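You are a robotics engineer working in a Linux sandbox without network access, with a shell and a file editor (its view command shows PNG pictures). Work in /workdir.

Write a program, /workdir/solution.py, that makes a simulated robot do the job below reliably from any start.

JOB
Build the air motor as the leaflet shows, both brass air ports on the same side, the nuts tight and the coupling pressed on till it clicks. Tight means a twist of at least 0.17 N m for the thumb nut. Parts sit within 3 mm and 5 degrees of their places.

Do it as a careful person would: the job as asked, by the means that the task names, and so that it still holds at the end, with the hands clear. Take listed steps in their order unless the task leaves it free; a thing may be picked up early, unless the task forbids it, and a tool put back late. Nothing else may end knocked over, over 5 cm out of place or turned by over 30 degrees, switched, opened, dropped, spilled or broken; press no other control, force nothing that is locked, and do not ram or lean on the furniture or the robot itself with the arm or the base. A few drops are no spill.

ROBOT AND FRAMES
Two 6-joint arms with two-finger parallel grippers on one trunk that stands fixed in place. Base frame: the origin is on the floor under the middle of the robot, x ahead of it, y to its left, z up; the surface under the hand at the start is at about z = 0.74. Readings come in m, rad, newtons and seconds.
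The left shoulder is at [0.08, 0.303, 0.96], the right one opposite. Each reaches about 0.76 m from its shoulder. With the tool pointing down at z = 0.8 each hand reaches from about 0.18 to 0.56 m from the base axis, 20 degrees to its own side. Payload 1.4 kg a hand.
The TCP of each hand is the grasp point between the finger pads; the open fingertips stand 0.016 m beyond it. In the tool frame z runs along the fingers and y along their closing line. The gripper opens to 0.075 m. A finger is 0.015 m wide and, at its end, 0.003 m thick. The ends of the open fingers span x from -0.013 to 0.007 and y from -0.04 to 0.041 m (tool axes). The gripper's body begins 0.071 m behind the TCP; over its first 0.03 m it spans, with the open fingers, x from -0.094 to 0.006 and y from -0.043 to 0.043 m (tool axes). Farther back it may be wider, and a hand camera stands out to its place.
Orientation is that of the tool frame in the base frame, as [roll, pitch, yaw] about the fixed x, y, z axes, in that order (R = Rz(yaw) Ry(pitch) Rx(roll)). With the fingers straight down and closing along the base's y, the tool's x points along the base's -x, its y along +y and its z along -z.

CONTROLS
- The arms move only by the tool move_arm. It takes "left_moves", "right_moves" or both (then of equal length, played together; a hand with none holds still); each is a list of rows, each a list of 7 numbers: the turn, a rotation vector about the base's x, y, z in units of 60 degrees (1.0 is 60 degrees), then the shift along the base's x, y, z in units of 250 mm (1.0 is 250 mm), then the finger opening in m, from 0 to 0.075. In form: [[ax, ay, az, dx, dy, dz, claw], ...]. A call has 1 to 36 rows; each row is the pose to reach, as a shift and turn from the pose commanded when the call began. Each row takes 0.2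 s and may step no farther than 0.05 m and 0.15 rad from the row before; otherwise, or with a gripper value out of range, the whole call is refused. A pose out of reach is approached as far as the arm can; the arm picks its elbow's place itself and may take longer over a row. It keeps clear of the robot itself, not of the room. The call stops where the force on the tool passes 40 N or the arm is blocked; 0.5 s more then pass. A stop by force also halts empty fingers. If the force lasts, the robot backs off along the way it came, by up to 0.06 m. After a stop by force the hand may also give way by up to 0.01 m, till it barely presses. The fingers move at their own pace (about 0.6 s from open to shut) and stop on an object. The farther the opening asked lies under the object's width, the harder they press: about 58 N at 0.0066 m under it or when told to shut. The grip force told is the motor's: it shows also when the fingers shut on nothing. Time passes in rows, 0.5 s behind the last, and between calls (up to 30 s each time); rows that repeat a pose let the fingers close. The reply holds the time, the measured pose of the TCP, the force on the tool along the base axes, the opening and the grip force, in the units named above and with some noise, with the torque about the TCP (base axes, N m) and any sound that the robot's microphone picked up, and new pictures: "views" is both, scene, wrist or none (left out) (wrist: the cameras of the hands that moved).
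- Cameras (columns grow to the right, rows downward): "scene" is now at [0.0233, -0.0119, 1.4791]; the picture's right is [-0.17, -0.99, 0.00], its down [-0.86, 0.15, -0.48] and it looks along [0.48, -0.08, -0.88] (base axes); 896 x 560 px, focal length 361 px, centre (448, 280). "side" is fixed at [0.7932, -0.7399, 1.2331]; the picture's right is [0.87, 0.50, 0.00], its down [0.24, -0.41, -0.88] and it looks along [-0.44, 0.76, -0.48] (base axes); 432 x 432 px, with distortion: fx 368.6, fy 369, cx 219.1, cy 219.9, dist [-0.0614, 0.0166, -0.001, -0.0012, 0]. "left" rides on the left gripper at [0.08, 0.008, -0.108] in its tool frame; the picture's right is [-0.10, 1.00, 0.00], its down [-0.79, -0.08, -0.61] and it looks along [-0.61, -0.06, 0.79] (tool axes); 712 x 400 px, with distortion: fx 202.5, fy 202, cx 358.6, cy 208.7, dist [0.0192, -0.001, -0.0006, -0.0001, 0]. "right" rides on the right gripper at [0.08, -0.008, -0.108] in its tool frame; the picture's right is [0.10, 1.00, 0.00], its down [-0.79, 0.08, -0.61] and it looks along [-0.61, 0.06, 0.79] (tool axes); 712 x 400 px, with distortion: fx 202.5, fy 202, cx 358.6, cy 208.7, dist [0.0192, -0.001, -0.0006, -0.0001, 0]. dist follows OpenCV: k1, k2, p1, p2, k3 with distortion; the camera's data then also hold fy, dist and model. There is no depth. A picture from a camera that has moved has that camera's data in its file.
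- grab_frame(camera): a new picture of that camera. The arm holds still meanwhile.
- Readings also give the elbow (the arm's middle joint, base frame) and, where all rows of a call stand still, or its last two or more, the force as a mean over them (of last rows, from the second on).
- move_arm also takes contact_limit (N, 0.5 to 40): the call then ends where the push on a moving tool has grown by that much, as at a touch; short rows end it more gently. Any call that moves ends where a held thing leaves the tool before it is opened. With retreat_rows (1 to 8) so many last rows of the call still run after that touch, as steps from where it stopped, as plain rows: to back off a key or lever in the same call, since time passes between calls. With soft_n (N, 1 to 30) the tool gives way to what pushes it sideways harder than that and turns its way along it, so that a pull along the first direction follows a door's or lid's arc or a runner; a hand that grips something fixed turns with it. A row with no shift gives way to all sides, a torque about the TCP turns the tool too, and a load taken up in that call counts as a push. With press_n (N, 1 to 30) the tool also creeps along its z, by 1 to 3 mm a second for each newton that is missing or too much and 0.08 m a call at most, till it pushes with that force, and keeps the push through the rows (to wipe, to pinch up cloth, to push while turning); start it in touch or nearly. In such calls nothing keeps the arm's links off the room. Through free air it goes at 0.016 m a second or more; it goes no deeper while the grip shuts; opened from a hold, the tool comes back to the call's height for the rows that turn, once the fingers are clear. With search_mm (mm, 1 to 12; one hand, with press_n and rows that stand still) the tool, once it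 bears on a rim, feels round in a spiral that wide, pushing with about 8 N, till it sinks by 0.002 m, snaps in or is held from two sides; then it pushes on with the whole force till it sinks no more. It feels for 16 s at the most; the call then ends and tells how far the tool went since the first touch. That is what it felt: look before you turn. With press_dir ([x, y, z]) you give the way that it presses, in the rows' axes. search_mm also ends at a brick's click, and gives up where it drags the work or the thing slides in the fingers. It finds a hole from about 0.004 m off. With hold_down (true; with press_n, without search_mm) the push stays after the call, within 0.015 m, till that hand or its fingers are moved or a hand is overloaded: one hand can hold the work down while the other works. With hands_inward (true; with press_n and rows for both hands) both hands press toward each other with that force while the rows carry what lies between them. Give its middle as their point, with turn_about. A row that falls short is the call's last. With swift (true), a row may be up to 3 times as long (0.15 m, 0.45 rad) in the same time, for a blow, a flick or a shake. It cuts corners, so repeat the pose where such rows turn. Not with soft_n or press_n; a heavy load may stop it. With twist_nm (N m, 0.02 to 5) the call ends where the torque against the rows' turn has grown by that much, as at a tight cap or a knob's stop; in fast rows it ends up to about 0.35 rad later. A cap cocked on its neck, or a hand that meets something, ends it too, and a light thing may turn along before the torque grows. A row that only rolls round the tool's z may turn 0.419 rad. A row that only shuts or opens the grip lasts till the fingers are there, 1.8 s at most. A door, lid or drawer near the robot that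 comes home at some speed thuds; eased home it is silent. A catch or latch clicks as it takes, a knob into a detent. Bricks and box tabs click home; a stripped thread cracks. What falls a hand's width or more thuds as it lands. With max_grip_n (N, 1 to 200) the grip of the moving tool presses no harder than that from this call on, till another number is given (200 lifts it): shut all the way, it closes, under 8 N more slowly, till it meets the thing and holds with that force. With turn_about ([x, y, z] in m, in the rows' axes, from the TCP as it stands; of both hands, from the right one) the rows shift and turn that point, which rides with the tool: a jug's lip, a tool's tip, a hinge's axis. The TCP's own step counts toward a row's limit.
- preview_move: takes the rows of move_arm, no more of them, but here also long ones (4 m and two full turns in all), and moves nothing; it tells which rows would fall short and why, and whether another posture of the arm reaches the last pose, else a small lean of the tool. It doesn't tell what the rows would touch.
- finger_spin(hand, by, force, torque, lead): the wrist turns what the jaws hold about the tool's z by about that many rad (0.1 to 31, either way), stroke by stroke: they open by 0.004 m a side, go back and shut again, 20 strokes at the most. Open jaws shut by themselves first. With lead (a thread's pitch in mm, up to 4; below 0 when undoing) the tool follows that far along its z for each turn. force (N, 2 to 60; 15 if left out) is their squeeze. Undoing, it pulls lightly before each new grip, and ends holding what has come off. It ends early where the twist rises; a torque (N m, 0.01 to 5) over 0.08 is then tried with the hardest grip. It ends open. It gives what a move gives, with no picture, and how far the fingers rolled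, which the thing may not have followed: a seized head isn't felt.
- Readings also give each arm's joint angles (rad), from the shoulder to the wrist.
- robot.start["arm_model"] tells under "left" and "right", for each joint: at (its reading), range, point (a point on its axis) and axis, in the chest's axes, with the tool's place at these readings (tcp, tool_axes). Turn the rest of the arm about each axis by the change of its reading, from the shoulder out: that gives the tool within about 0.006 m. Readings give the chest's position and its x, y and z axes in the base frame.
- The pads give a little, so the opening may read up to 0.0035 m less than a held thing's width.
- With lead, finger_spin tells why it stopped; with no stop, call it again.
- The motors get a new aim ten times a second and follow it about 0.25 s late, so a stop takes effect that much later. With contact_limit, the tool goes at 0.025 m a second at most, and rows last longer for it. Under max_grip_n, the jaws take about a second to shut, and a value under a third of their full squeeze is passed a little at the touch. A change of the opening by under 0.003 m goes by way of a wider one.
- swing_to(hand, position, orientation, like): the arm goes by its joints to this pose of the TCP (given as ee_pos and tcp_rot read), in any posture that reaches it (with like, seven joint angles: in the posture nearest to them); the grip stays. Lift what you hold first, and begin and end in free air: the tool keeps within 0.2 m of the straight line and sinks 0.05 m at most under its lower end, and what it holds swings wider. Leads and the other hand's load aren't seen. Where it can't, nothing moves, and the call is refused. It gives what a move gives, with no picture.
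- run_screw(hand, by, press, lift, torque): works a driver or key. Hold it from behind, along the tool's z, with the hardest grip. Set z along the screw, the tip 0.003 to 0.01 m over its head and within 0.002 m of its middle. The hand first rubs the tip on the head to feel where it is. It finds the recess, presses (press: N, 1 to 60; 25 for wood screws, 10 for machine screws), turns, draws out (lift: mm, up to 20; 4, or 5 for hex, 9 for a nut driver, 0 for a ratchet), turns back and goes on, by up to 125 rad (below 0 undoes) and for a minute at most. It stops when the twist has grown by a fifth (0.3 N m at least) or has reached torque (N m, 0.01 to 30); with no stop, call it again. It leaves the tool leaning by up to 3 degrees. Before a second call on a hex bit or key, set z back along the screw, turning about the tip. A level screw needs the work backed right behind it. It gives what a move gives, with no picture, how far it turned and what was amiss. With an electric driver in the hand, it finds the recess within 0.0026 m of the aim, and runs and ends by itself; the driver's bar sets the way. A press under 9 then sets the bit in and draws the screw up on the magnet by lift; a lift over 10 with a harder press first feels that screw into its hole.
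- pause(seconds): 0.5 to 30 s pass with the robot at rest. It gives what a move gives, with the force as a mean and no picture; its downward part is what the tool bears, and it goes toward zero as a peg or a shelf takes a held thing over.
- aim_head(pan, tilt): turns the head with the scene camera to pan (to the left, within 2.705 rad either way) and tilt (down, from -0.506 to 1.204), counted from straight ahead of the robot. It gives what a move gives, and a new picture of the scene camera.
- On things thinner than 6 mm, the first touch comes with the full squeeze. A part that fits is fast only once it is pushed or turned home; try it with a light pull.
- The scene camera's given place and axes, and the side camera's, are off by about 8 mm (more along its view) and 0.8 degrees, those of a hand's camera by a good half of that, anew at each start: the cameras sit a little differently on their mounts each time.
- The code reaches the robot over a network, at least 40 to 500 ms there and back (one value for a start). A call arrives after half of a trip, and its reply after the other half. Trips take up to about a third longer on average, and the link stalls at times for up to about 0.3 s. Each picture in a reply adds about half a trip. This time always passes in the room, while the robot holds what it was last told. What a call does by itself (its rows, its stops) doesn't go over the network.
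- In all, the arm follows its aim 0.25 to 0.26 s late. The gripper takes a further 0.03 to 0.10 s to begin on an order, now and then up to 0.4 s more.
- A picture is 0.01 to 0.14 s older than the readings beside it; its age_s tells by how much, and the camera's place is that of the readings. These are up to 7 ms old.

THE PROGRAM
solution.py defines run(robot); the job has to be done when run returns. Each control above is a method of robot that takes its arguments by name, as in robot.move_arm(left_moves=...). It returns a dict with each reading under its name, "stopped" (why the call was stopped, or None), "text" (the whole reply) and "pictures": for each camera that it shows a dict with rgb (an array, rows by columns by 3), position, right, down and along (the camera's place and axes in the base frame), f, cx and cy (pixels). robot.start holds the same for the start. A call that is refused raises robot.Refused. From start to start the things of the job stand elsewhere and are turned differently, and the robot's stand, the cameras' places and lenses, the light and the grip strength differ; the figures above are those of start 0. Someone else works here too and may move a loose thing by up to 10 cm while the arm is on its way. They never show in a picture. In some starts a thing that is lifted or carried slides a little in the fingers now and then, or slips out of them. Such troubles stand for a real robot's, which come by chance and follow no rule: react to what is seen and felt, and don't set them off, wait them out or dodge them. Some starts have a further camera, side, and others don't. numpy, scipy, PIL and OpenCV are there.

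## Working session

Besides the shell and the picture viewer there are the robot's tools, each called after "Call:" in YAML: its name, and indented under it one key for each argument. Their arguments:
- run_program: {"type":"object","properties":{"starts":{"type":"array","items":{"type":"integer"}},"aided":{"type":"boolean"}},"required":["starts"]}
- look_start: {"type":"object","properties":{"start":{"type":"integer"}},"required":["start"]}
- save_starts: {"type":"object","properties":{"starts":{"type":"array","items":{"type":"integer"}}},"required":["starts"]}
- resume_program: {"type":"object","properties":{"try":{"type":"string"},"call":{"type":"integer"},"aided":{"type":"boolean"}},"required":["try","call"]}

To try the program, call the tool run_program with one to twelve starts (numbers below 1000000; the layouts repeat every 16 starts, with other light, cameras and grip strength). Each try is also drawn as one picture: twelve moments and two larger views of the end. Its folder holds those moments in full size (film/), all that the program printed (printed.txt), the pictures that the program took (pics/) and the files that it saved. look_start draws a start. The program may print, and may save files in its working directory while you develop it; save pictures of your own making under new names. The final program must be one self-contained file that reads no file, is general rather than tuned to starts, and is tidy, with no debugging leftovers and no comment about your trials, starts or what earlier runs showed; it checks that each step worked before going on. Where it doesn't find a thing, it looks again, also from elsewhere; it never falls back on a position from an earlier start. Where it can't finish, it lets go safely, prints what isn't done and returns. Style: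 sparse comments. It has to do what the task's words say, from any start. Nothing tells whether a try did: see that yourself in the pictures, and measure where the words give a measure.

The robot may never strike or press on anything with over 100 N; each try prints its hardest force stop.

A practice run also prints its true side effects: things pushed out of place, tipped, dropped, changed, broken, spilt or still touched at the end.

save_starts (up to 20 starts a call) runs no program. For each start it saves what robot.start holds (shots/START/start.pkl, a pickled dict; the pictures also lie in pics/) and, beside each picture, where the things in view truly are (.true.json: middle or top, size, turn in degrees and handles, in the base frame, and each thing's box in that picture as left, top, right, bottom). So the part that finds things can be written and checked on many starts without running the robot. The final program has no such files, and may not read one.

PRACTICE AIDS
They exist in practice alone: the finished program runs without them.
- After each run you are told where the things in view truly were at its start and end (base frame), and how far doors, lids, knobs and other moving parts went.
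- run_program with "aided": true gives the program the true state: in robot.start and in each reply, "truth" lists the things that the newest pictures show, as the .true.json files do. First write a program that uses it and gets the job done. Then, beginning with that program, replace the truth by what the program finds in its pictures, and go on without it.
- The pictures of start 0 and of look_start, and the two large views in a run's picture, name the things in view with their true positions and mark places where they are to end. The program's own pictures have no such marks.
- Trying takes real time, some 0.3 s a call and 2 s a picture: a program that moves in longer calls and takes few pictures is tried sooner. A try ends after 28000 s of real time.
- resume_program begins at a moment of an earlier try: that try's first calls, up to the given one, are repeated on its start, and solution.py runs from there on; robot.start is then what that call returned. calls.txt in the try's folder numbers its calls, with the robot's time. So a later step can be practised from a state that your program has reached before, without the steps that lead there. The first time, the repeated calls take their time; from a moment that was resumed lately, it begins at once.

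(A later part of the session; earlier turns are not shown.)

```bash
cd /workdir; f(){ sed -E 's/ [a-z]{3,4} [0-9.-]+\/[0-9.-]+\/[0-9]+//g; s/, /,/g' | cut -c1-230; }; echo 101; sed -n '/DROP lowbearing2/,/STEP/p' runs/055_start101/dev.log | f; sed -n '/DROP lownut/,$p' runs/055_start101/dev.log | head -24 | f; for s in 106 107; do echo $s; sed -n '/DROP vane/,$p' runs/055_start$s/dev.log | f; done; echo; grep -h -B1 "INSPECT vane True" runs/04[1-9]*/dev.log | grep -o "vane\* [0-9./-]*" | cut -c7- | sort | tr '\n' ' '; echo;  grep -h -c "INSPECT vane False" runs/04[1-9]*/dev.log | tr '\n' ' '; for k in cylinder rotor plate nut; do echo; echo $k; grep -h -B1 "INSPECT $k True" runs/0[345]*/dev.log | grep -o "${k:0:4}\* [0-9./-]*" | cut -d' ' -f2 | sort | head -12 | tr '\n' ' '; done
```

```text
101
 200  363.2 DROP lowbearing2 [339.8,-7.4,825.5] yaw -119.9 lean 0.2
 202  365.6 TROUBLE Lost('dropped') 
 202  365.6 CHECKPOINT 202 trouble
 207  374.7   look h 0.5s plat* 0.85/0.66/0 nut* 0.82/0.67/0 nut* 0.88/0.66/0 coup* 0.89/0.47/0 vane* 0.91/0.28/0 vane* 0.93/0.25/0 vane* 0.84/0.12/0 vane* 0.85/0.11/0 MISS bearing | dnut [0.0,0.0,-0.1,0.0,0.0,0.0] Enu[-4.0,-3.6,0
 210  381.5   look l 0.4s plat* 0.78/0.69/1 cyli* 0.74/0.13/0 base* 0.76/0.04/2 roto* 0.56/0.09/0  | dpla [0.3,0.3,-0.7,0.1,-0.1,0.3] Epl[-4.3,-3.8,0.0] z56-70 y0 Ero[-4.2,-3.3,-0.2] z7-84 y-0
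 213  387.7   press [-3.0,3.6,0.1] read-cmd [9.3,-12.8,22.3] F [0.4,0.4,9.0] Tq [0.07,-0.02,0.0] gap 0.0156
 217  391.5   look l 0.5s plat* 0.81/0.69/1 bear* 0.65/0.63/5 cyli* 0.66/0.10/1 base* 0.75/0.06/0 MISS rotor | dbea [-0.7,1.4,-5.5,-1.3,-2.9,-0.0] Ebe[0.6,-8.7,-20.6] z65-97 t71 Epl[-3.8,-4.5,0.0] z56-70 y0
 217  391.5 INSPECT bearing True [-0.3,0.6,-5.6] yaw 0.0 lean 3.2
 219  393.6   look l 0.4s plat* 0.81/0.68/3 cyli* 0.72/0.11/1 base* 0.76/0.05/0 MISS rotor | dpla [0.2,0.3,-0.6,0.1,-0.0,-0.0] Epl[-3.7,-4.4,0.0] z56-70 y0 Ero[-4.6,-3.0,-0.2] z7-84 y0
 223  404.3   press [1.5,-1.7,5.9] read-cmd [12.1,-15.8,28.0] F [3.0,-3.1,10.2] Tq [0.03,0.02,0.0] gap 0.0151
 227  408.1   look l 0.4s plat* 0.79/0.64/0 bear* 0.65/0.66/4 cyli* 0.70/0.13/1 base* 0.79/0.06/0 MISS rotor | dbea [-0.5,0.4,-4.3,-0.6,-1.2,-0.1] Ebe[0.7,-9.8,-19.7] z65-97 t69 Epl[-3.6,-4.5,0.0] z56-70 y0
 227  408.1 INSPECT bearing True [-0.4,0.7,-4.7] yaw 0.0 lean 1.3
 229  410.1   look l 0.4s plat* 0.80/0.68/11 cyli* 0.70/0.12/0 base* 0.77/0.06/0 MISS rotor | dpla [-0.3,0.6,-0.4,0.0,-0.0,-0.1] Epl[-3.6,-4.5,0.0] z56-70 y0 Ero[-4.5,-3.1,-0.2] z7-84 y-0
 233  421.3   press [-3.5,3.5,1.5] read-cmd [22.3,-26.8,46.7] F [0.5,-2.8,17.3] Tq [-0.02,0.02,-0.02] gap 0.0157
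 237  425.2   look l 0.4s plat* 0.86/0.70/0 bear* 0.54/0.57/8 cyli* 0.68/0.11/0 base* 0.79/0.04/0 roto* 0.51/0.09/0  | dbea [0.1,0.3,-6.2,-5.5,-1.0,0.0] Ebe[0.7,-9.4,-21.4] z65-96 t79 Epl[-3.5,-4.3,0.0] z56-70 y0
 237  425.2 INSPECT bearing True [-0.1,0.5,-6.4] yaw 0.0 lean 5.5
 238  425.2   look l 0.4s plat* 0.85/0.69/0 bear* 0.54/0.57/8 cyli* 0.69/0.11/0 base* 0.79/0.04/0 roto* 0.49/0.09/0  | dbea [-0.0,0.5,-6.0,-6.2,-0.8,-0.0] Ebe[0.7,-9.3,-21.0] z65-96 t79 Epl[-3.5,-4.3,0.0] z56-70 y0
 238  425.2 INSPECT bearing True [-0.0,0.5,-6.0] yaw 0.0 lean 6.3
 241  436.3   look r 0.5s plat* 0.73/0.81/2 cyli* 0.66/0.42/1 roto* 0.58/0.07/0 MISS bearing base | dbea [1.4,1.3,0.5,0.0,-0.1,0.2] Ebe[1.1,-8.8,-15.0] z65-96 t79 Epl[-4.0,-3.9,0.1] z56-70 y0
 243  438.5   look r 0.3s plat* 0.73/0.81/0 cyli* 0.65/0.42/0 roto* 0.61/0.07/0 MISS bearing base | dbea [0.1,-0.0,-0.1,-0.1,0.0,0.0] Ebe[1.0,-8.7,-15.0] z65-96 t79 Epl[-4.1,-3.8,0.1] z56-70 y0
 243  438.5 INSPECT bearing False [0.0,0.0,0.0] yaw -0.0 lean 0.0
 243  438.5 TROUBLE Trouble('the bearing is not in its seat') 
 243  438.5 CHECKPOINT 243 trouble
 248  447.8   look h 0.6s plat* 0.87/0.70/1 bear* 0.62/0.41/7 nut* 0.86/0.67/0 nut* 0.88/0.66/0 coup* 0.89/0.46/0 vane* 0.91/0.30/0 vane* 0.93/0.23/0 vane* 0.85/0.12/0 vane* 0.85/0.11/0  | dnut [0.0,0.0,-0.1,0.0,0.0,0.0] Enu[-4.2,
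 251  454.8   look l 0.3s plat* 0.83/0.70/0 cyli* 0.70/0.12/0 base* 0.79/0.04/0 roto* 0.51/0.06/0  | dpla [-0.1,0.5,-0.6,0.1,-0.0,0.1] Epl[-3.9,-3.9,0.1] z56-70 y0 Ero[-4.7,-2.7,-0.2] z7-84 y0
 254  460.8   press [-1.2,2.8,0.1] read-cmd [5.8,-9.5,22.4] F [1.3,-1.7,8.7] Tq [0.06,-0.01,0.03] gap 0.0158
 258  464.6   look l 0.4s plat* 0.82/0.71/0 bear* 0.46/0.38/2 cyli* 0.72/0.10/0 base* 0.77/0.02/0 roto* 0.55/0.15/0  | dbea [0.0,0.3,-2.4,3.2,6.2,-0.0] Ebe[2.1,-9.1,-16.3] z65-95 t90 Epl[-4.3,-3.9,0.1] z56-70 y0
 258  464.6 INSPECT bearing True [0.3,-0.1,-2.3] yaw 0.2 lean 6.9
 258  464.6 CHECKPOINT 258 after the upper bearing
 258  464.6 STEP starting nut 1
 295  522.6 DROP lownut [339.8,-38.5,823.6] yaw -59.5 lean 0.1
 297  524.7 TROUBLE Lost('dropped') 
 297  524.7 CHECKPOINT 297 trouble
 302  533.9   look h 0.6s plat* 0.86/0.65/0 nut* 0.85/0.67/0 coup* 0.89/0.47/0 vane* 0.91/0.27/0 vane* 0.93/0.22/0 vane* 0.85/0.12/0 vane* 0.85/0.10/0 MISS nut | dnut [0.0,0.0,-0.0,-0.0,0.0,-0.0] Enu[-4.1,-3.5,7.6] z76-102 Enu[-4.
 302  533.9   FOUND nut [339.9,-38.5,823.6] yaw -59.5 lean 0.1 -> [377.5,-43.1,740.0] yaw -0.0 lean 0.0 1.38 1.13
 302  533.9   look h 0.2s nut* 0.91/0.91/0  | dnut [0.2,0.0,0.0,-0.0,-0.0,0.0] Enu[33.6,-8.1,-76.0] z76-102
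 304  539.8   FOUND nut [377.6,-43.1,740.0] yaw -0.0 lean 0.0 -> [361.3,17.9,752.0] yaw 145.2 lean 90.0 1.05
 304  539.8   look r 0.2s nut* 0.91/0.45/3  | dnut [-0.6,45.4,7.6,-1.2,-0.0,0.1] Enu[61.1,75.0,-77.1] z76-102
 307  549.1   look l 0.4s MISS nut | dnut [-0.0,-0.7,-0.2,0.0,0.0,-0.0] Enu[61.1,75.0,-77.1] z76-102
 309  553.3   look l 0.7s MISS nut | dnut [0.6,-0.0,0.3,-0.0,-0.0,-0.1] Enu[61.2,75.0,-77.1] z76-102
 309  553.3   FOUND nut [394.9,47.9,752.0] yaw 146.4 lean 90.0 -> [358.3,-55.9,752.0] yaw 131.4 lean 90.0 0.88
 309  553.3   look l 0.1s nut* 0.54/0.72/1  | dnut [-0.0,-1.4,0.2,-9.1,0.0,-0.0] Enu[27.2,-20.5,-77.0] z76-102
 312  564.0   look r 0.3s MISS nut | dnut [0.4,-0.6,0.2,0.2,0.1,0.1] Enu[27.3,-20.5,-77.0] z76-102
 312  564.0 RELAY
 312  564.0 TROUBLE Trouble('no hand can take the nut') 
 312  564.0 CHECKPOINT 312 trouble
 314  570.4   look h 0.5s plat* 0.82/0.65/0 nut* 0.84/0.66/0 coup* 0.89/0.47/0 vane* 0.91/0.28/0 vane* 0.93/0.22/0 vane* 0.85/0.10/0 vane* 0.83/0.11/0 MISS nut | dnut [0.0,-0.0,0.0,-0.0,-0.0,0.0] Enu[27.3,-20.5,-77.0] z76-102 Enu[
 314  570.4   FOUND nut [358.4,-57.3,752.0] yaw 141.1 lean 90.0 -> [377.2,-43.4,740.0] yaw -0.0 lean 0.0 1.38 1.13
 314  570.4   look h 0.2s nut* 0.91/0.91/0  | dnut [0.2,0.0,0.0,-0.0,-0.0,0.0] Enu[33.4,-8.4,-76.0] z76-102
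 316  576.1   FOUND nut [377.4,-43.4,740.0] yaw -0.0 lean 0.0 -> [361.3,18.7,752.0] yaw 145.2 lean 90.0 1.03 0.81
 316  576.1   look r 0.2s nut* 0.94/0.24/0  | dnut [0.1,-1.0,-0.3,-1.1,0.0,-0.0] Enu[26.7,44.9,-77.1] z76-102
 319  585.7   look l 0.3s MISS nut | dnut [0.1,0.2,-0.1,-0.0,0.0,0.0] Enu[26.6,44.9,-77.1] z76-102
 321  589.9   look l 0.4s MISS nut | dnut [0.0,-0.6,-0.5,0.1,0.0,-0.1] Enu[26.6,44.9,-77.1] z76-102
 321  589.9 RELAY
106
 186  312.6 DROP vane [326.0,7.2,838.1] yaw -30.8 lean 0.6
 188  315.1 TROUBLE Lost('dropped') 
 188  315.1 CHECKPOINT 188 trouble
 193  324.6   look h 0.5s plat* 0.84/0.81/0 cyli* 0.84/0.55/1 bear* 0.73/0.60/0 coup* 0.90/0.40/0 nut* 0.80/0.57/0 nut* 0.84/0.55/0 vane* 0.86/0.16/0 vane* 0.89/0.19/0 vane* 0.87/0.22/0 MISS vane | dpla [0.0,0.0,0.0,0.0,0.0,0.0] E
 195  330.2   look r 0.3s cyli* 0.81/0.62/0 roto* 0.77/0.31/1 base* 0.78/0.11/2 vane* 0.56/0.23/2  | dvan [0.1,-0.1,4.0,0.5,0.7,-0.2] Eva[6.1,2.8,-29.3] z52-87 t34 y1 Ero[-0.7,-5.4,0.1] z7-84 y0
 195  330.2 INSPECT vane True [0.4,-0.0,4.2] yaw -0.1 lean 0.9
 195  330.2 CHECKPOINT 195 after vane 1
 196  334.8 DONE
107
 190  323.6 DROP vane [327.1,4.9,839.3] yaw 1.3 lean 0.4
 192  326.2 TROUBLE Lost('dropped') 
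 192  326.2 CHECKPOINT 192 trouble
 194  331.3   look h 0.8s cyli* 0.90/0.59/0 plat* 0.85/0.87/0 bear* 0.87/0.55/0 nut* 0.84/0.66/0 coup* 0.85/0.46/0 nut* 0.80/0.67/0 vane* 0.84/0.34/0 vane* 0.86/0.29/0 vane* 0.88/0.19/0 MISS vane | dpla [-0.0,-0.0,-0.0,0.0,-0.0,0.
 196  337.1   look l 0.3s cyli* 0.91/0.65/0 roto* 0.84/0.32/1 base* 0.83/0.08/0 vane* 0.75/0.00/1  | dvan [-0.8,0.3,2.8,0.2,-1.0,-0.5] Eva[105.7,-3.8,37.4] z0-3 t90 y42 Ero[1.5,-1.6,-0.1] z7-84 y0
 196  337.1 INSPECT vane True [-0.8,-0.0,3.1] yaw -0.3 lean 1.1
 196  337.1 CHECKPOINT 196 after vane 1
 197  341.8 DONE

0.50/0.20/0 0.55/0.20/1 0.66/0.19/0 0.67/0.17/1 0.69/0.18/0 0.69/0.21/1 0.71/0.18/1 0.72/0.18/1 0.72/0.18/1 0.72/0.20/1 0.73/0.21/1 0.75/0.21/1 0.76/0.17/1 0.76/0.20/1 0.77/0.18/1 0.77/0.19/1 0.77/0.20/0 0.78/0.20/1 0.78/0.23/2 0.79/0.17/1 0.79/0.19/1 0.79/0.20/1 0.80/0.17/0 0.80/0.19/1 0.80/0.21/1 0.81/0.16/1 0.81/0.20/1 0.82/0.15/0 0.82/0.18/2 0.83/0.16/0 0.83/0.17/1 0.83/0.17/1 0.83/0.19/0 0.83/0.19/2 0.83/0.19/2 0.84/0.19/1 0.85/0.17/0 0.85/0.17/2 0.86/0.18/0 0.86/0.21/0 0.86/0.22/1 0.87/0.15/0 0.88/0.17/2 0.88/0.18/0 0.88/0.18/1 0.90/0.20/0 0.90/0.20/0 0.90/0.21/1 0.91/0.17/0 0.91/0.19/0 0.92/0.18/0 0.92/0.20/0 
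0 0 0 0 0 0 0 0 8 0 0 0 0 
cylinder
0.57/0.85/0 0.58/0.80/1 0.59/0.82/0 0.62/0.82/1 0.63/0.79/0 0.63/0.83/1 0.64/0.81/1 0.65/0.81/0 0.66/0.81/0 0.66/0.83/0 0.67/0.83/0 0.67/0.84/0 
rotor
0.48/0.33/0 0.64/0.46/0 0.69/0.27/9 0.71/0.41/0 0.71/0.51/0 0.74/0.29/0 0.74/0.35/0 0.74/0.36/0 0.75/0.22/0 0.75/0.32/0 0.75/0.34/0 0.75/0.38/0 
plate
0.57/0.86/2 0.57/0.88/0 0.63/0.86/1 0.64/0.90/0 0.64/0.90/1 0.65/0.88/0 0.66/0.77/1 0.66/0.79/1 0.66/0.89/0 0.66/0.90/1 0.67/0.90/0 0.70/0.84/0 
nut
0.53/0.86/2 0.59/0.40/0 0.62/0.88/2 0.63/0.37/1 0.63/0.68/1 0.63/0.87/5 0.65/0.86/2 0.66/0.84/1 0.66/0.90/2 0.67/0.88/1 0.67/0.89/1 0.70/0.67/0 
```

```bash
cd /workdir; cat src/c_vision.py; grep -n "vane\|bearing" src/b_shapes.py
```

```text
# ---------------------------------------------------------------- pictures

HUES = {"green": (-128, 30, 0.12), "yellow": (-78, 20, 0.22), "orange": (-40, 20, 0.2),
        "red": (-3, 20, 0.2), "blue": (127, 28, 0.36)}


class View:
    """One picture, taken by the camera frame `camera`."""

    def __init__(self, picture, camera):
        self.camera, self.rgb = camera, picture["rgb"]
        self.f = np.array([picture["f"], picture.get("fy", picture["f"])])
        self.c = np.array([picture["cx"], picture["cy"]]) - 0.4
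        self.k = np.array(picture.get("dist", np.zeros(5)), float)
        self.size = np.array(self.rgb.shape[1::-1])
        ycc = cv2.cvtColor(self.rgb, cv2.COLOR_RGB2YCrCb).astype(np.float32) * np.float32([1, 1.3, 1.3])
        self.image = cv2.GaussianBlur(ycc, (0, 0), 0.5)
        self.maps = {}

    def pixels(self, C):
        p = np.clip(C[..., :2] / np.maximum(C[..., 2:], 1e-3), -3, 3)
        x, y = p[..., 0], p[..., 1]
        r = x * x + y * y
        k1, k2, p1, p2, _ = self.k
        g = 1 + k1 * r + k2 * r * r
        return self.c + self.f * np.stack([x * g + 2 * p1 * x * y + p2 * (r + 2 * x * x),
                                           y * g + p1 * (r + 2 * y * y) + 2 * p2 * x * y], -1)

    def project(self, P):
        return self.pixels(apply(inv(self.camera.pose()), P))

    def within(self, uv, border=3):
        return (uv > border).all(-1) & (uv < self.size - 1 - border).all(-1)

    def on_plane(self, uv, z):
        """Where the rays of these pixels meet the level z."""
        uv = np.asarray(uv, float)
        ray = np.concatenate([(uv - self.c) / self.f, np.ones(uv.shape[:-1] + (1,))], -1)
        for _ in range(4):
            ray[..., :2] += (uv - self.pixels(ray)) / self.f
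        T = self.camera.pose()
        ray = ray @ T[:3, :3].T
        return T[:3, 3] + ray * ((z - T[2, 3]) / np.minimum(ray[..., 2:], -1e-3))

    def sample(self, image, uv, how=cv2.INTER_LINEAR):
        uv = np.atleast_2d(uv).astype(np.float32)
        return cv2.remap(image, uv[..., 0], uv[..., 1], how, borderMode=cv2.BORDER_REPLICATE)

    def colour(self, name):
        """How much each pixel looks like that material, judged against the bench's own colour."""
        if not self.maps:
            log = np.log(cv2.GaussianBlur(self.rgb.astype(np.float32), (0, 0), 0.6) + 10)
            tone = np.dstack([log[..., 0] - log[..., 1], log[..., 2] - log[..., 1], log[..., 1]])
            uv = np.mgrid[4:self.size[0]:6, 4:self.size[1]:6].reshape(2, -1).T
            P, t = self.on_plane(uv, TABLE), tone[uv[:, 1], uv[:, 0]]
            t = t[(P[:, 0] > 0.2) & (P[:, 0] < 0.75) & (np.abs(P[:, 1]) < 0.55) & (t[:, 2] > np.log(60))]
            t = t[(t[:, 1] - t[:, 0] < 0.6) & (t[:, 1] - t[:, 0] > np.quantile(t[:, 1] - t[:, 0], 0.7) - 0.08)] \
                if len(t) > 50 else t
            bench = np.median(t, 0) if len(t) > 50 else np.array([-0.1, 0.14, np.log(140)])
            a, b, light = np.moveaxis(tone - bench.astype(np.float32), 2, 0)
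            self.tone = a, b, light
            hue, strength = np.degrees(np.arctan2(b + 0.13, a - 0.1)), np.hypot(b + 0.13, a - 0.1)
            for key, (middle, width, least) in HUES.items():
                self.maps[key] = (ramp(np.abs(wrap(hue - middle, 360)), width * 1.2, width * 0.7)
                                  * ramp(strength, least * 0.7, least * 1.3))
            plain = ramp(sum(self.maps.values()), 0.6, 0.1)
            grey = ramp(a - b, 0.06, 0.15) * plain
            self.maps["brass"] = ramp(np.abs(wrap(hue + 72, 360)), 36, 26) * ramp(strength, 0.13, 0.25)
            self.maps["bench"] = ramp(a - b, 0.16, 0.1)
            self.maps["dark"] = ramp(light, -0.55, -0.85) * plain
            self.maps["white"] = grey * ramp(light, 0.08, 0.25)
            self.maps["grey"] = grey * (1 - self.maps["dark"])
            self.maps["metal"] = self.maps["grey"] * (1 - 0.7 * self.maps["white"])
        return self.maps[name].astype(np.float32)

    def responses(self):
        """Edge strength for eight directions of the edge's normal, blurred for the coarse search."""
        if not hasattr(self, "oriented"):
            image = cv2.GaussianBlur(self.image, (0, 0), 0.7)
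            gx, gy = cv2.Sobel(image, -1, 1, 0, scale=1 / 8), cv2.Sobel(image, -1, 0, 1, scale=1 / 8)
            xx, xy, yy = ((u * v) @ np.ones(3, np.float32) for u, v in ((gx, gx), (gx, gy), (gy, gy)))
            maps = []
            for a in np.arange(8) * np.pi / 4:
                m = np.maximum(np.float32(np.cos(a)) * (xx - yy) + np.float32(2 * np.sin(a)) * xy, 0) / (xx + yy + 9)
                m = m * m
                maps.append(cv2.GaussianBlur(m - 0.5 * cv2.blur(m, (13, 13)), (0, 0), 0.9))
            self.oriented = np.pad(np.array(maps), ((0, 0), (PAD, PAD), (PAD, PAD)))
        return self.oriented

    def edges_near(self, uv, normal, sigma):
        """Offset along the normal, and strength, of the likeliest edge at each point."""
        reach = np.ceil(2.5 * sigma + 1)
        t = np.arange(-reach - 0.5, reach + 0.51, 0.5)
        line, along = uv[:, None] + normal[:, None] * t[:, None], (normal[:, ::-1] * [1, -1])[:, None]
        profile = sum(self.sample(self.image, line + k * along, cv2.INTER_CUBIC) for k in (-0.8, 0, 0.8)) / 3
        g = norm(profile[:, 2:] - profile[:, :-2])
        t, mid = t[2:-2], g[:, 1:-1]
        score = ((mid >= g[:, :-2]) & (mid > g[:, 2:])) * np.sqrt(mid) * np.exp(-0.5 * (t / sigma) ** 2)
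        k, i = score.argmax(1), np.arange(len(uv))
        a, b, c = g[i, k], g[i, k + 1], g[i, k + 2]
        offset = t[k] + np.clip(0.25 * (a - c) / np.minimum(a - 2 * b + c, -1e-6), -0.3, 0.3)
        return offset, np.where(score.max(1) > 0, b, 0)


PAD = 64


class Outline:
    """The edge points of a body that one view shows, with the body's expected pose rel in that view."""

    def __init__(self, view, body, others, where=None):
        self.view, self.body, shape = view, body, body.shape
        camera, T = view.camera.pose(), body.pose() if where is None else where
        self.rel, eye = inv(camera) @ T, apply(inv(T), camera[:3, 3])
        e = shape.edges(eye)
        if isinstance(shape, Shape):
            e = e[~shape.blocks(e[:, 10:], eye)]
        total = e[:, 9].sum() + 1e-9
        C = apply(self.rel, e[:, :3])
        e = e[(C[:, 2] > 0.02) & view.within(view.pixels(C))]
        for other in others:
            if other is not body and len(e):
                U = inv(other.pose()) @ T
                a, b = apply(U, shape.middle) - other.shape.middle, apply(U, eye) - other.shape.middle
                nearest = a + (b - a) * np.clip(a @ (a - b) / ((b - a) @ (b - a)), 0, 1)
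                if norm(nearest) < shape.span + other.shape.span:
                    e = e[~other.shape.blocks(apply(U, e[:, 10:]), apply(U, eye))]
        self.P, self.tangent, self.out, self.weight = e[:, :3], e[:, 3:6], e[:, 6:9], e[:, 9]
        self.seen = self.weight.sum() / total
        self.twins = [inv(camera) @ t.pose() for t in others if t is not body and t.name == body.name]
        self.size = self.linear(self.rel)[3].sum() if len(e) else 0

    def linear(self, rel):
        """Pixels, edge normals, their change with the body's pose, and weights."""
        C = apply(rel, self.P)
        uv = self.view.pixels(C)
        D = (self.view.pixels(C[:, None] + 1e-5 * rel[:3, :3].T) - uv[:, None]) / 1e-5
        t = np.einsum("nji,nj->ni", D, self.tangent)
        normal = unit(t[:, ::-1] * [1, -1])
        g = np.einsum("nji,ni->nj", D, normal)
        sign = np.where((g * self.out).sum(1) < 0, -1, 1)[:, None]
        weight = self.weight * np.minimum(1, norm(t) * 0.8 * MM) * self.view.within(uv)
        return uv, normal * sign, np.c_[g, np.cross(self.P, g)] * sign, weight

    def measure(self, rel, sigma):
        """Information matrix and vector on the pose at rel, and the share of edges found there."""
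        uv, normal, J, weight = self.linear(rel)
        offset, strength = self.view.edges_near(uv, normal, sigma)
        clear = strength ** 2 / (strength ** 2 + 20)
        share = (weight * clear / (1 + (offset / 0.9) ** 4)).sum() / (weight.sum() + 1e-9)
        w = weight * clear / (1 + (offset / (0.6 * sigma)) ** 2) ** 1.5 / 0.8 ** 2
        # Blur makes a thing look a little fatter or thinner; that unknown is taken out.
        J = np.c_[J, self.weight >= 1]
        H, b = J.T @ (J * w[:, None]), J.T @ (w * offset)
        k = H[:6, 6] / (H[6, 6] + 1 / 0.2 ** 2)
        return H[:6, :6] - np.outer(k, H[6, :6]), b[:6] - k * b[6], share

    def settle(self, rel, prior, sigmas):
        """The best pose near rel, given the inverse covariance around the expected pose."""
        for sigma in sigmas:
            H, b, share = self.measure(rel, sigma)
            rel = nudge(rel, np.linalg.solve(H + prior, b - prior @ twist(self.rel, rel)))
        return rel, share

    def tint(self, rel, reach=0):
        """How well the body's colour fills its outline, for each shift up to reach pixels."""
        shape = self.body.shape
        if shape.colour is None:
            return np.zeros((2 * reach + 1, 2 * reach + 1), np.float32)
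        polygons = [self.view.pixels(apply(rel, blob)) for blob in shape.blobs]
        uv = np.vstack(polygons)
        lo = np.clip(uv.min(0) - 6, 0, self.view.size - 2).astype(int)
        hi = np.clip(uv.max(0) + 7, lo + 1, self.view.size).astype(int)
        mask = np.zeros((hi - lo)[::-1], np.uint8)
        for p in polygons:
            cv2.fillConvexPoly(mask, cv2.convexHull(np.round((p - lo) * 8).astype(np.int32)), 1, shift=3)
        ring = cv2.dilate(mask, np.ones((9, 9), np.uint8)) - cv2.dilate(mask, np.ones((3, 3), np.uint8))
        kernel = mask / (mask.sum() + 1.0) - 0.7 * ring / (ring.sum() + 1.0)
        area = np.pad(self.view.colour(shape.colour), reach)[lo[1]:hi[1] + 2 * reach, lo[0]:hi[0] + 2 * reach]
        return cv2.matchTemplate(area, kernel.astype(np.float32), cv2.TM_CCORR)

    def search(self, cov, keep=3):
        """Likely poses within the covariance, as (score, pose), by sliding the outline over the picture."""
        uv, normal, J, weight = self.linear(self.rel)
        centre = np.average(self.P, 0, weight + 1e-9)
        at = self.view.pixels(apply(self.rel, centre))
        G = np.array([self.view.pixels(apply(nudge(self.rel, d), centre)) - at for d in np.eye(6) * 1e-5]).T / 1e-5
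        S = G @ cov @ G.T + 0.3 * np.eye(2)
        K = cov @ G.T @ np.linalg.inv(S)
        root = np.linalg.cholesky(cov - K @ G @ cov + 1e-12 * np.eye(6))
        size, ways = np.linalg.eigh((J @ root).T @ (J @ root * weight[:, None]) / (weight.sum() + 1e-9))
        steps = [np.linspace(-2, 2, 2 * n + 1) * (n > 0)
                 for n in np.minimum(np.sqrt(np.maximum(size, 0)) * 2 / 1.6, [0, 0, 0, 1, 2, 5]).astype(int)]
        trials = np.array(np.meshgrid(*steps)).reshape(6, -1).T
        trials = trials[np.argsort(norm(trials))[:45]]
        reach = int(np.clip(3 * np.sqrt(np.linalg.eigvalsh(S)[1]), 2, PAD - 1))
        shifts = np.moveaxis(np.mgrid[-reach:reach + 1, -reach:reach + 1][::-1], 0, 2)
        ground = 0.5 * self.tint(self.rel, reach) - 0.012 * np.einsum("...i,ij,...j", shifts, np.linalg.inv(S), shifts)
        for T in self.twins:
            C, radius, depth = apply(T, centre), self.body.shape.radius, 3 * np.sqrt(np.trace(cov[:3, :3]))
            if C[2] > 0.02 and abs(norm(C) - norm(apply(self.rel, centre))) < radius + depth:
                ground -= norm(at + shifts - self.view.pixels(C)) < radius * self.view.f[0] / C[2]
        pick = np.searchsorted(np.cumsum(weight), (np.arange(110) + 0.5) / 110 * weight.sum())
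        pick = np.minimum(pick, len(weight) - 1)
        ways_of = np.round(np.arctan2(normal[pick, 1], normal[pick, 0]) / (np.pi / 8)).astype(int) % 8
        maps, found = self.view.responses(), []
        for trial in trials:
            d = root @ ways @ trial
            p = self.view.pixels(apply(nudge(self.rel, d), self.P[pick]))
            p = np.round(np.clip(p, 0, self.view.size - 1)).astype(int) + PAD - reach
            score = sum(maps[k, y:y + 2 * reach + 1, x:x + 2 * reach + 1] for k, (x, y) in zip(ways_of, p))
            score = 1.6 * score / len(pick) + ground - 0.008 * trial @ trial
            i = np.unravel_index(score.argmax(), score.shape)
            found.append((score[i], d, shifts[i]))
        best = []
        for score, d, shift in sorted(found, key=lambda f: -f[0])[:keep]:
            move = K @ shift
            for _ in range(2):
                move += K @ (at + shift - self.view.pixels(apply(nudge(self.rel, d + move), centre)))
            best.append((score, nudge(self.rel, d + move)))
        return best


218:    "bearing": Shape("red", [(disc(12.8), 0, 8, 0.6)], [(disc(5.4), 0, 8, 0.6)],
220:    "vane": Shape("orange", [(box(-5.45, 5.45, -1.5, 1.5, 0.4), 0, 39, 0.4)], period=np.pi),
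221:    "vane rack": Shape("white", [(box(-20, 20, -86, 86, 0.5), 0, 6, 0.5), (box(-11, 11, -72, 72, 0.5), 6, 18, 0.3)],
223:    "bearing rack": Shape("white", [(box(-25, 25, -85, 85, 0.5), 0, 16, 0.5)], [(disc(6, 0, 55), 4, 16, 0.3)],
```

```bash
cd /workdir; sed -n '/STEP starting nut 1/,/DROP lownut/p' runs/055_start101/dev.log | grep TROUBLE; grep -h -B1 "INSPECT" runs/055_start223/dev.log runs/055_start105/dev.log | sed -E 's/ [a-z]{3,4} [0-9.-]+\/[0-9.-]+\/[0-9]+//g; s/, /,/g' | cut -c1-130; for k in vane bear roto; do echo $k lowest tints:; grep -h -B1 "INSPECT $k[a-z]* True" runs/0[2345]*/dev.log | grep -o "$k\* [0-9./-]*" | cut -d/ -f2 | sort -g | head -14 | tr '\n' ' '; echo; done; grep -B1 "INSPECT vane False" runs/049*/dev.log | cut -c1-220 | head -8
```

```text
 262  472.0 TROUBLE Lost('the nut is not to be seen') 
 112  243.4   look l 0.3s base* 0.81/0.54/1 bear* 0.85/0.37/0  | dbea [-0.6,0.7,0.2,1.3,-0.5,-0.1] Ebe[-2.6,-5.0,0.1] z8-16 Eba[-2
 112  243.4 INSPECT bearing True [0.0,-0.0,0.1] yaw -0.0 lean 1.4
--
 141  301.1   look r 0.4s cyli* 0.81/0.80/0 base* 0.74/0.04/0  | dcyl [-0.2,-0.3,-0.0,-0.1,-0.1,-0.6] Ecy[-2.0,-4.4,0.3] z16-56 y-
 141  301.1 INSPECT cylinder True [0.1,0.0,0.3] yaw -0.4 lean 0.1
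--
 171  360.5   look r 0.4s cyli* 0.82/0.58/1 roto* 0.82/0.28/10 base* 0.73/0.06/1  | drot [-0.4,0.1,8.4,3.3,-0.5,-0.8] Ero[-2.0,-3.
 171  360.5 INSPECT rotor True [0.1,-0.3,8.3] yaw -0.7 lean 3.4
 173  364.6   look r 0.4s cyli* 0.73/0.53/1 roto* 0.82/0.21/11 base* 0.69/0.01/1  | drot [0.3,-0.0,8.8,3.2,-1.0,-1.1] Ero[-1.7,-3.
 173  364.6 INSPECT rotor True [0.4,-0.1,8.5] yaw -0.9 lean 3.4
--
 209  428.1   look l 0.4s cyli* 0.85/0.56/1 roto* 0.81/0.23/1 base* 0.80/0.11/0  | drot [0.8,0.3,0.1,0.2,0.3,-0.1] Ero[-2.5,-3.9,0
 209  428.1 INSPECT rotor True [0.3,0.1,0.2] yaw -0.4 lean 0.4
--
 246  497.4   look r 0.4s cyli* 0.88/0.59/1 roto* 0.83/0.31/0 base* 0.72/0.06/1 vane* 0.87/0.13/1  | dvan [-0.3,0.2,3.0,-0.2,-1.3,
 246  497.4 INSPECT vane True [-0.8,0.0,2.9] yaw 0.1 lean 1.2
--
  85  144.4   look l 0.3s base* 0.76/0.55/1 bear* 0.75/0.36/0  | dbea [0.2,-0.5,0.7,1.6,0.7,0.0] Ebe[-0.6,-5.7,0.3] z8-16 Eba[-1.3
  85  144.4 INSPECT bearing True [-0.0,-0.0,0.3] yaw 0.0 lean 1.8
--
 118  198.4   look r 0.3s cyli* 0.59/0.82/0 base* 0.58/0.01/1  | dcyl [-0.1,0.5,-0.1,0.1,0.7,0.3] Ecy[-1.4,-5.9,0.0] z16-56 y0 Eba
 118  198.4 INSPECT cylinder True [0.1,0.2,0.0] yaw 0.3 lean 0.7
--
 156  259.2   look r 0.3s cyli* 0.67/0.55/2 roto* 0.69/0.27/9 base* 0.63/0.06/6  | drot [-0.8,0.7,9.7,-1.0,-1.8,-0.8] Ero[-0.4,-6.
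 156  259.2 INSPECT rotor True [0.2,-0.2,9.2] yaw -0.3 lean 2.0
--
 160  264.1   look r 0.4s cyli* 0.56/0.48/0 base* 0.52/0.03/1 MISS rotor | drot [0.1,-0.0,-0.1,0.0,-0.0,0.0] Ero[-1.8,-6.2,-8.1] z
 160  264.1 INSPECT rotor False [0.0,0.0,0.0] yaw 0.0 lean 0.0
--
 197  321.7   look l 0.4s cyli* 0.79/0.47/1 roto* 0.75/0.22/0 base* 0.67/0.12/0  | drot [0.3,-0.2,-0.7,0.1,-0.5,-1.0] Ero[-0.6,-5.
 197  321.7 INSPECT rotor True [0.0,-0.0,-0.6] yaw -0.5 lean 0.6
--
 232  372.5   look r 0.3s plat* 0.66/0.79/1 cyli* 0.54/0.02/1 base* 0.55/0.06/2 MISS rotor | dpla [1.0,1.0,-0.9,-0.4,0.4,0.3] Epl[
 232  372.5 INSPECT plate True [0.4,-0.1,-0.0] yaw -0.3 lean 0.6
--
 268  428.4   look l 0.5s plat* 0.86/0.62/0 bear* 0.72/0.64/0 cyli* 0.83/0.07/2 base* 0.80/0.05/1 roto* 0.74/0.03/0  | dbea [0.1,-
 268  428.4 INSPECT bearing True [0.1,-0.0,-0.2] yaw -0.0 lean 1.1
--
 298  475.5   look r 0.3s plat* 0.79/0.63/1 nut* 0.81/0.87/1 cyli* 0.83/0.47/3 base* 0.71/0.01/0 roto* 0.66/0.01/0  | dnut [1.0,-1
 298  475.5 INSPECT nut True [-0.1,-0.1,6.4] yaw 0.0 lean 0.9
--
 321  517.4   look r 0.4s nut* 0.74/0.94/1 plat* 0.82/0.51/0 cyli* 0.66/0.28/0 base* 0.58/-0.01/0 MISS coupling rotor | dcou [0.0,
 321  517.4 INSPECT coupling False [-0.0,0.0,8.0] yaw 0.0 lean 0.0
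vane lowest tints:
0.00 0.06 0.08 0.08 0.08 0.09 0.09 0.11 0.12 0.13 0.15 0.15 0.16 0.16 
bear lowest tints:
0.22 0.22 0.23 0.24 0.24 0.25 0.25 0.30 0.30 0.30 0.30 0.30 0.30 0.31 
roto lowest tints:
0.06 0.09 0.10 0.12 0.14 0.20 0.21 0.21 0.22 0.22 0.23 0.24 0.27 0.28 
runs/049_start90/dev.log- 203  425.7   look r 6.1s cyli* 0.91/0.86/0 nut 0.91/0.85/0 coup 0.90/0.65/0 base* 0.88/-0.03/1 nut 0.85/0.67/0 roto* 0.82/0.06/0 MISS vane | dvan [0.0, 0.0, -0.0, -0.0, 0.0, 0.0] Eva[-1.6, -4.7,
runs/049_start90/dev.log: 203  425.7 INSPECT vane False [0.0, 0.0, 0.0] yaw 0.0 lean 0.0
--
runs/049_start90/dev.log- 213  442.3   look r 5.3s cyli* 0.87/0.87/0 nut 0.93/0.85/0 coup 0.84/0.66/0 base* 0.91/-0.04/0 roto* 0.76/0.04/0 bear 0.91/0.03/0 MISS vane | dvan [0.0, -0.0, -0.0, -0.0, 0.0, 0.0] Eva[-2.3, -4.
runs/049_start90/dev.log: 213  442.3 INSPECT vane False [0.0, 0.0, 0.0] yaw 0.0 lean 0.0
--
runs/049_start90/dev.log- 261  542.8   look r 1.6s cyli* 0.90/0.85/0 nut 0.91/0.84/1 coup 0.89/0.64/0 base* 0.88/-0.05/0 nut 0.79/0.67/0 roto* 0.81/0.07/0 MISS vane | dvan [0.0, 0.0, 0.0, 0.0, 0.0, 0.0] Eva[-1.7, -4.0, 0
runs/049_start90/dev.log: 261  542.8 INSPECT vane False [0.0, 0.0, 0.0] yaw 0.0 lean 0.0
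```

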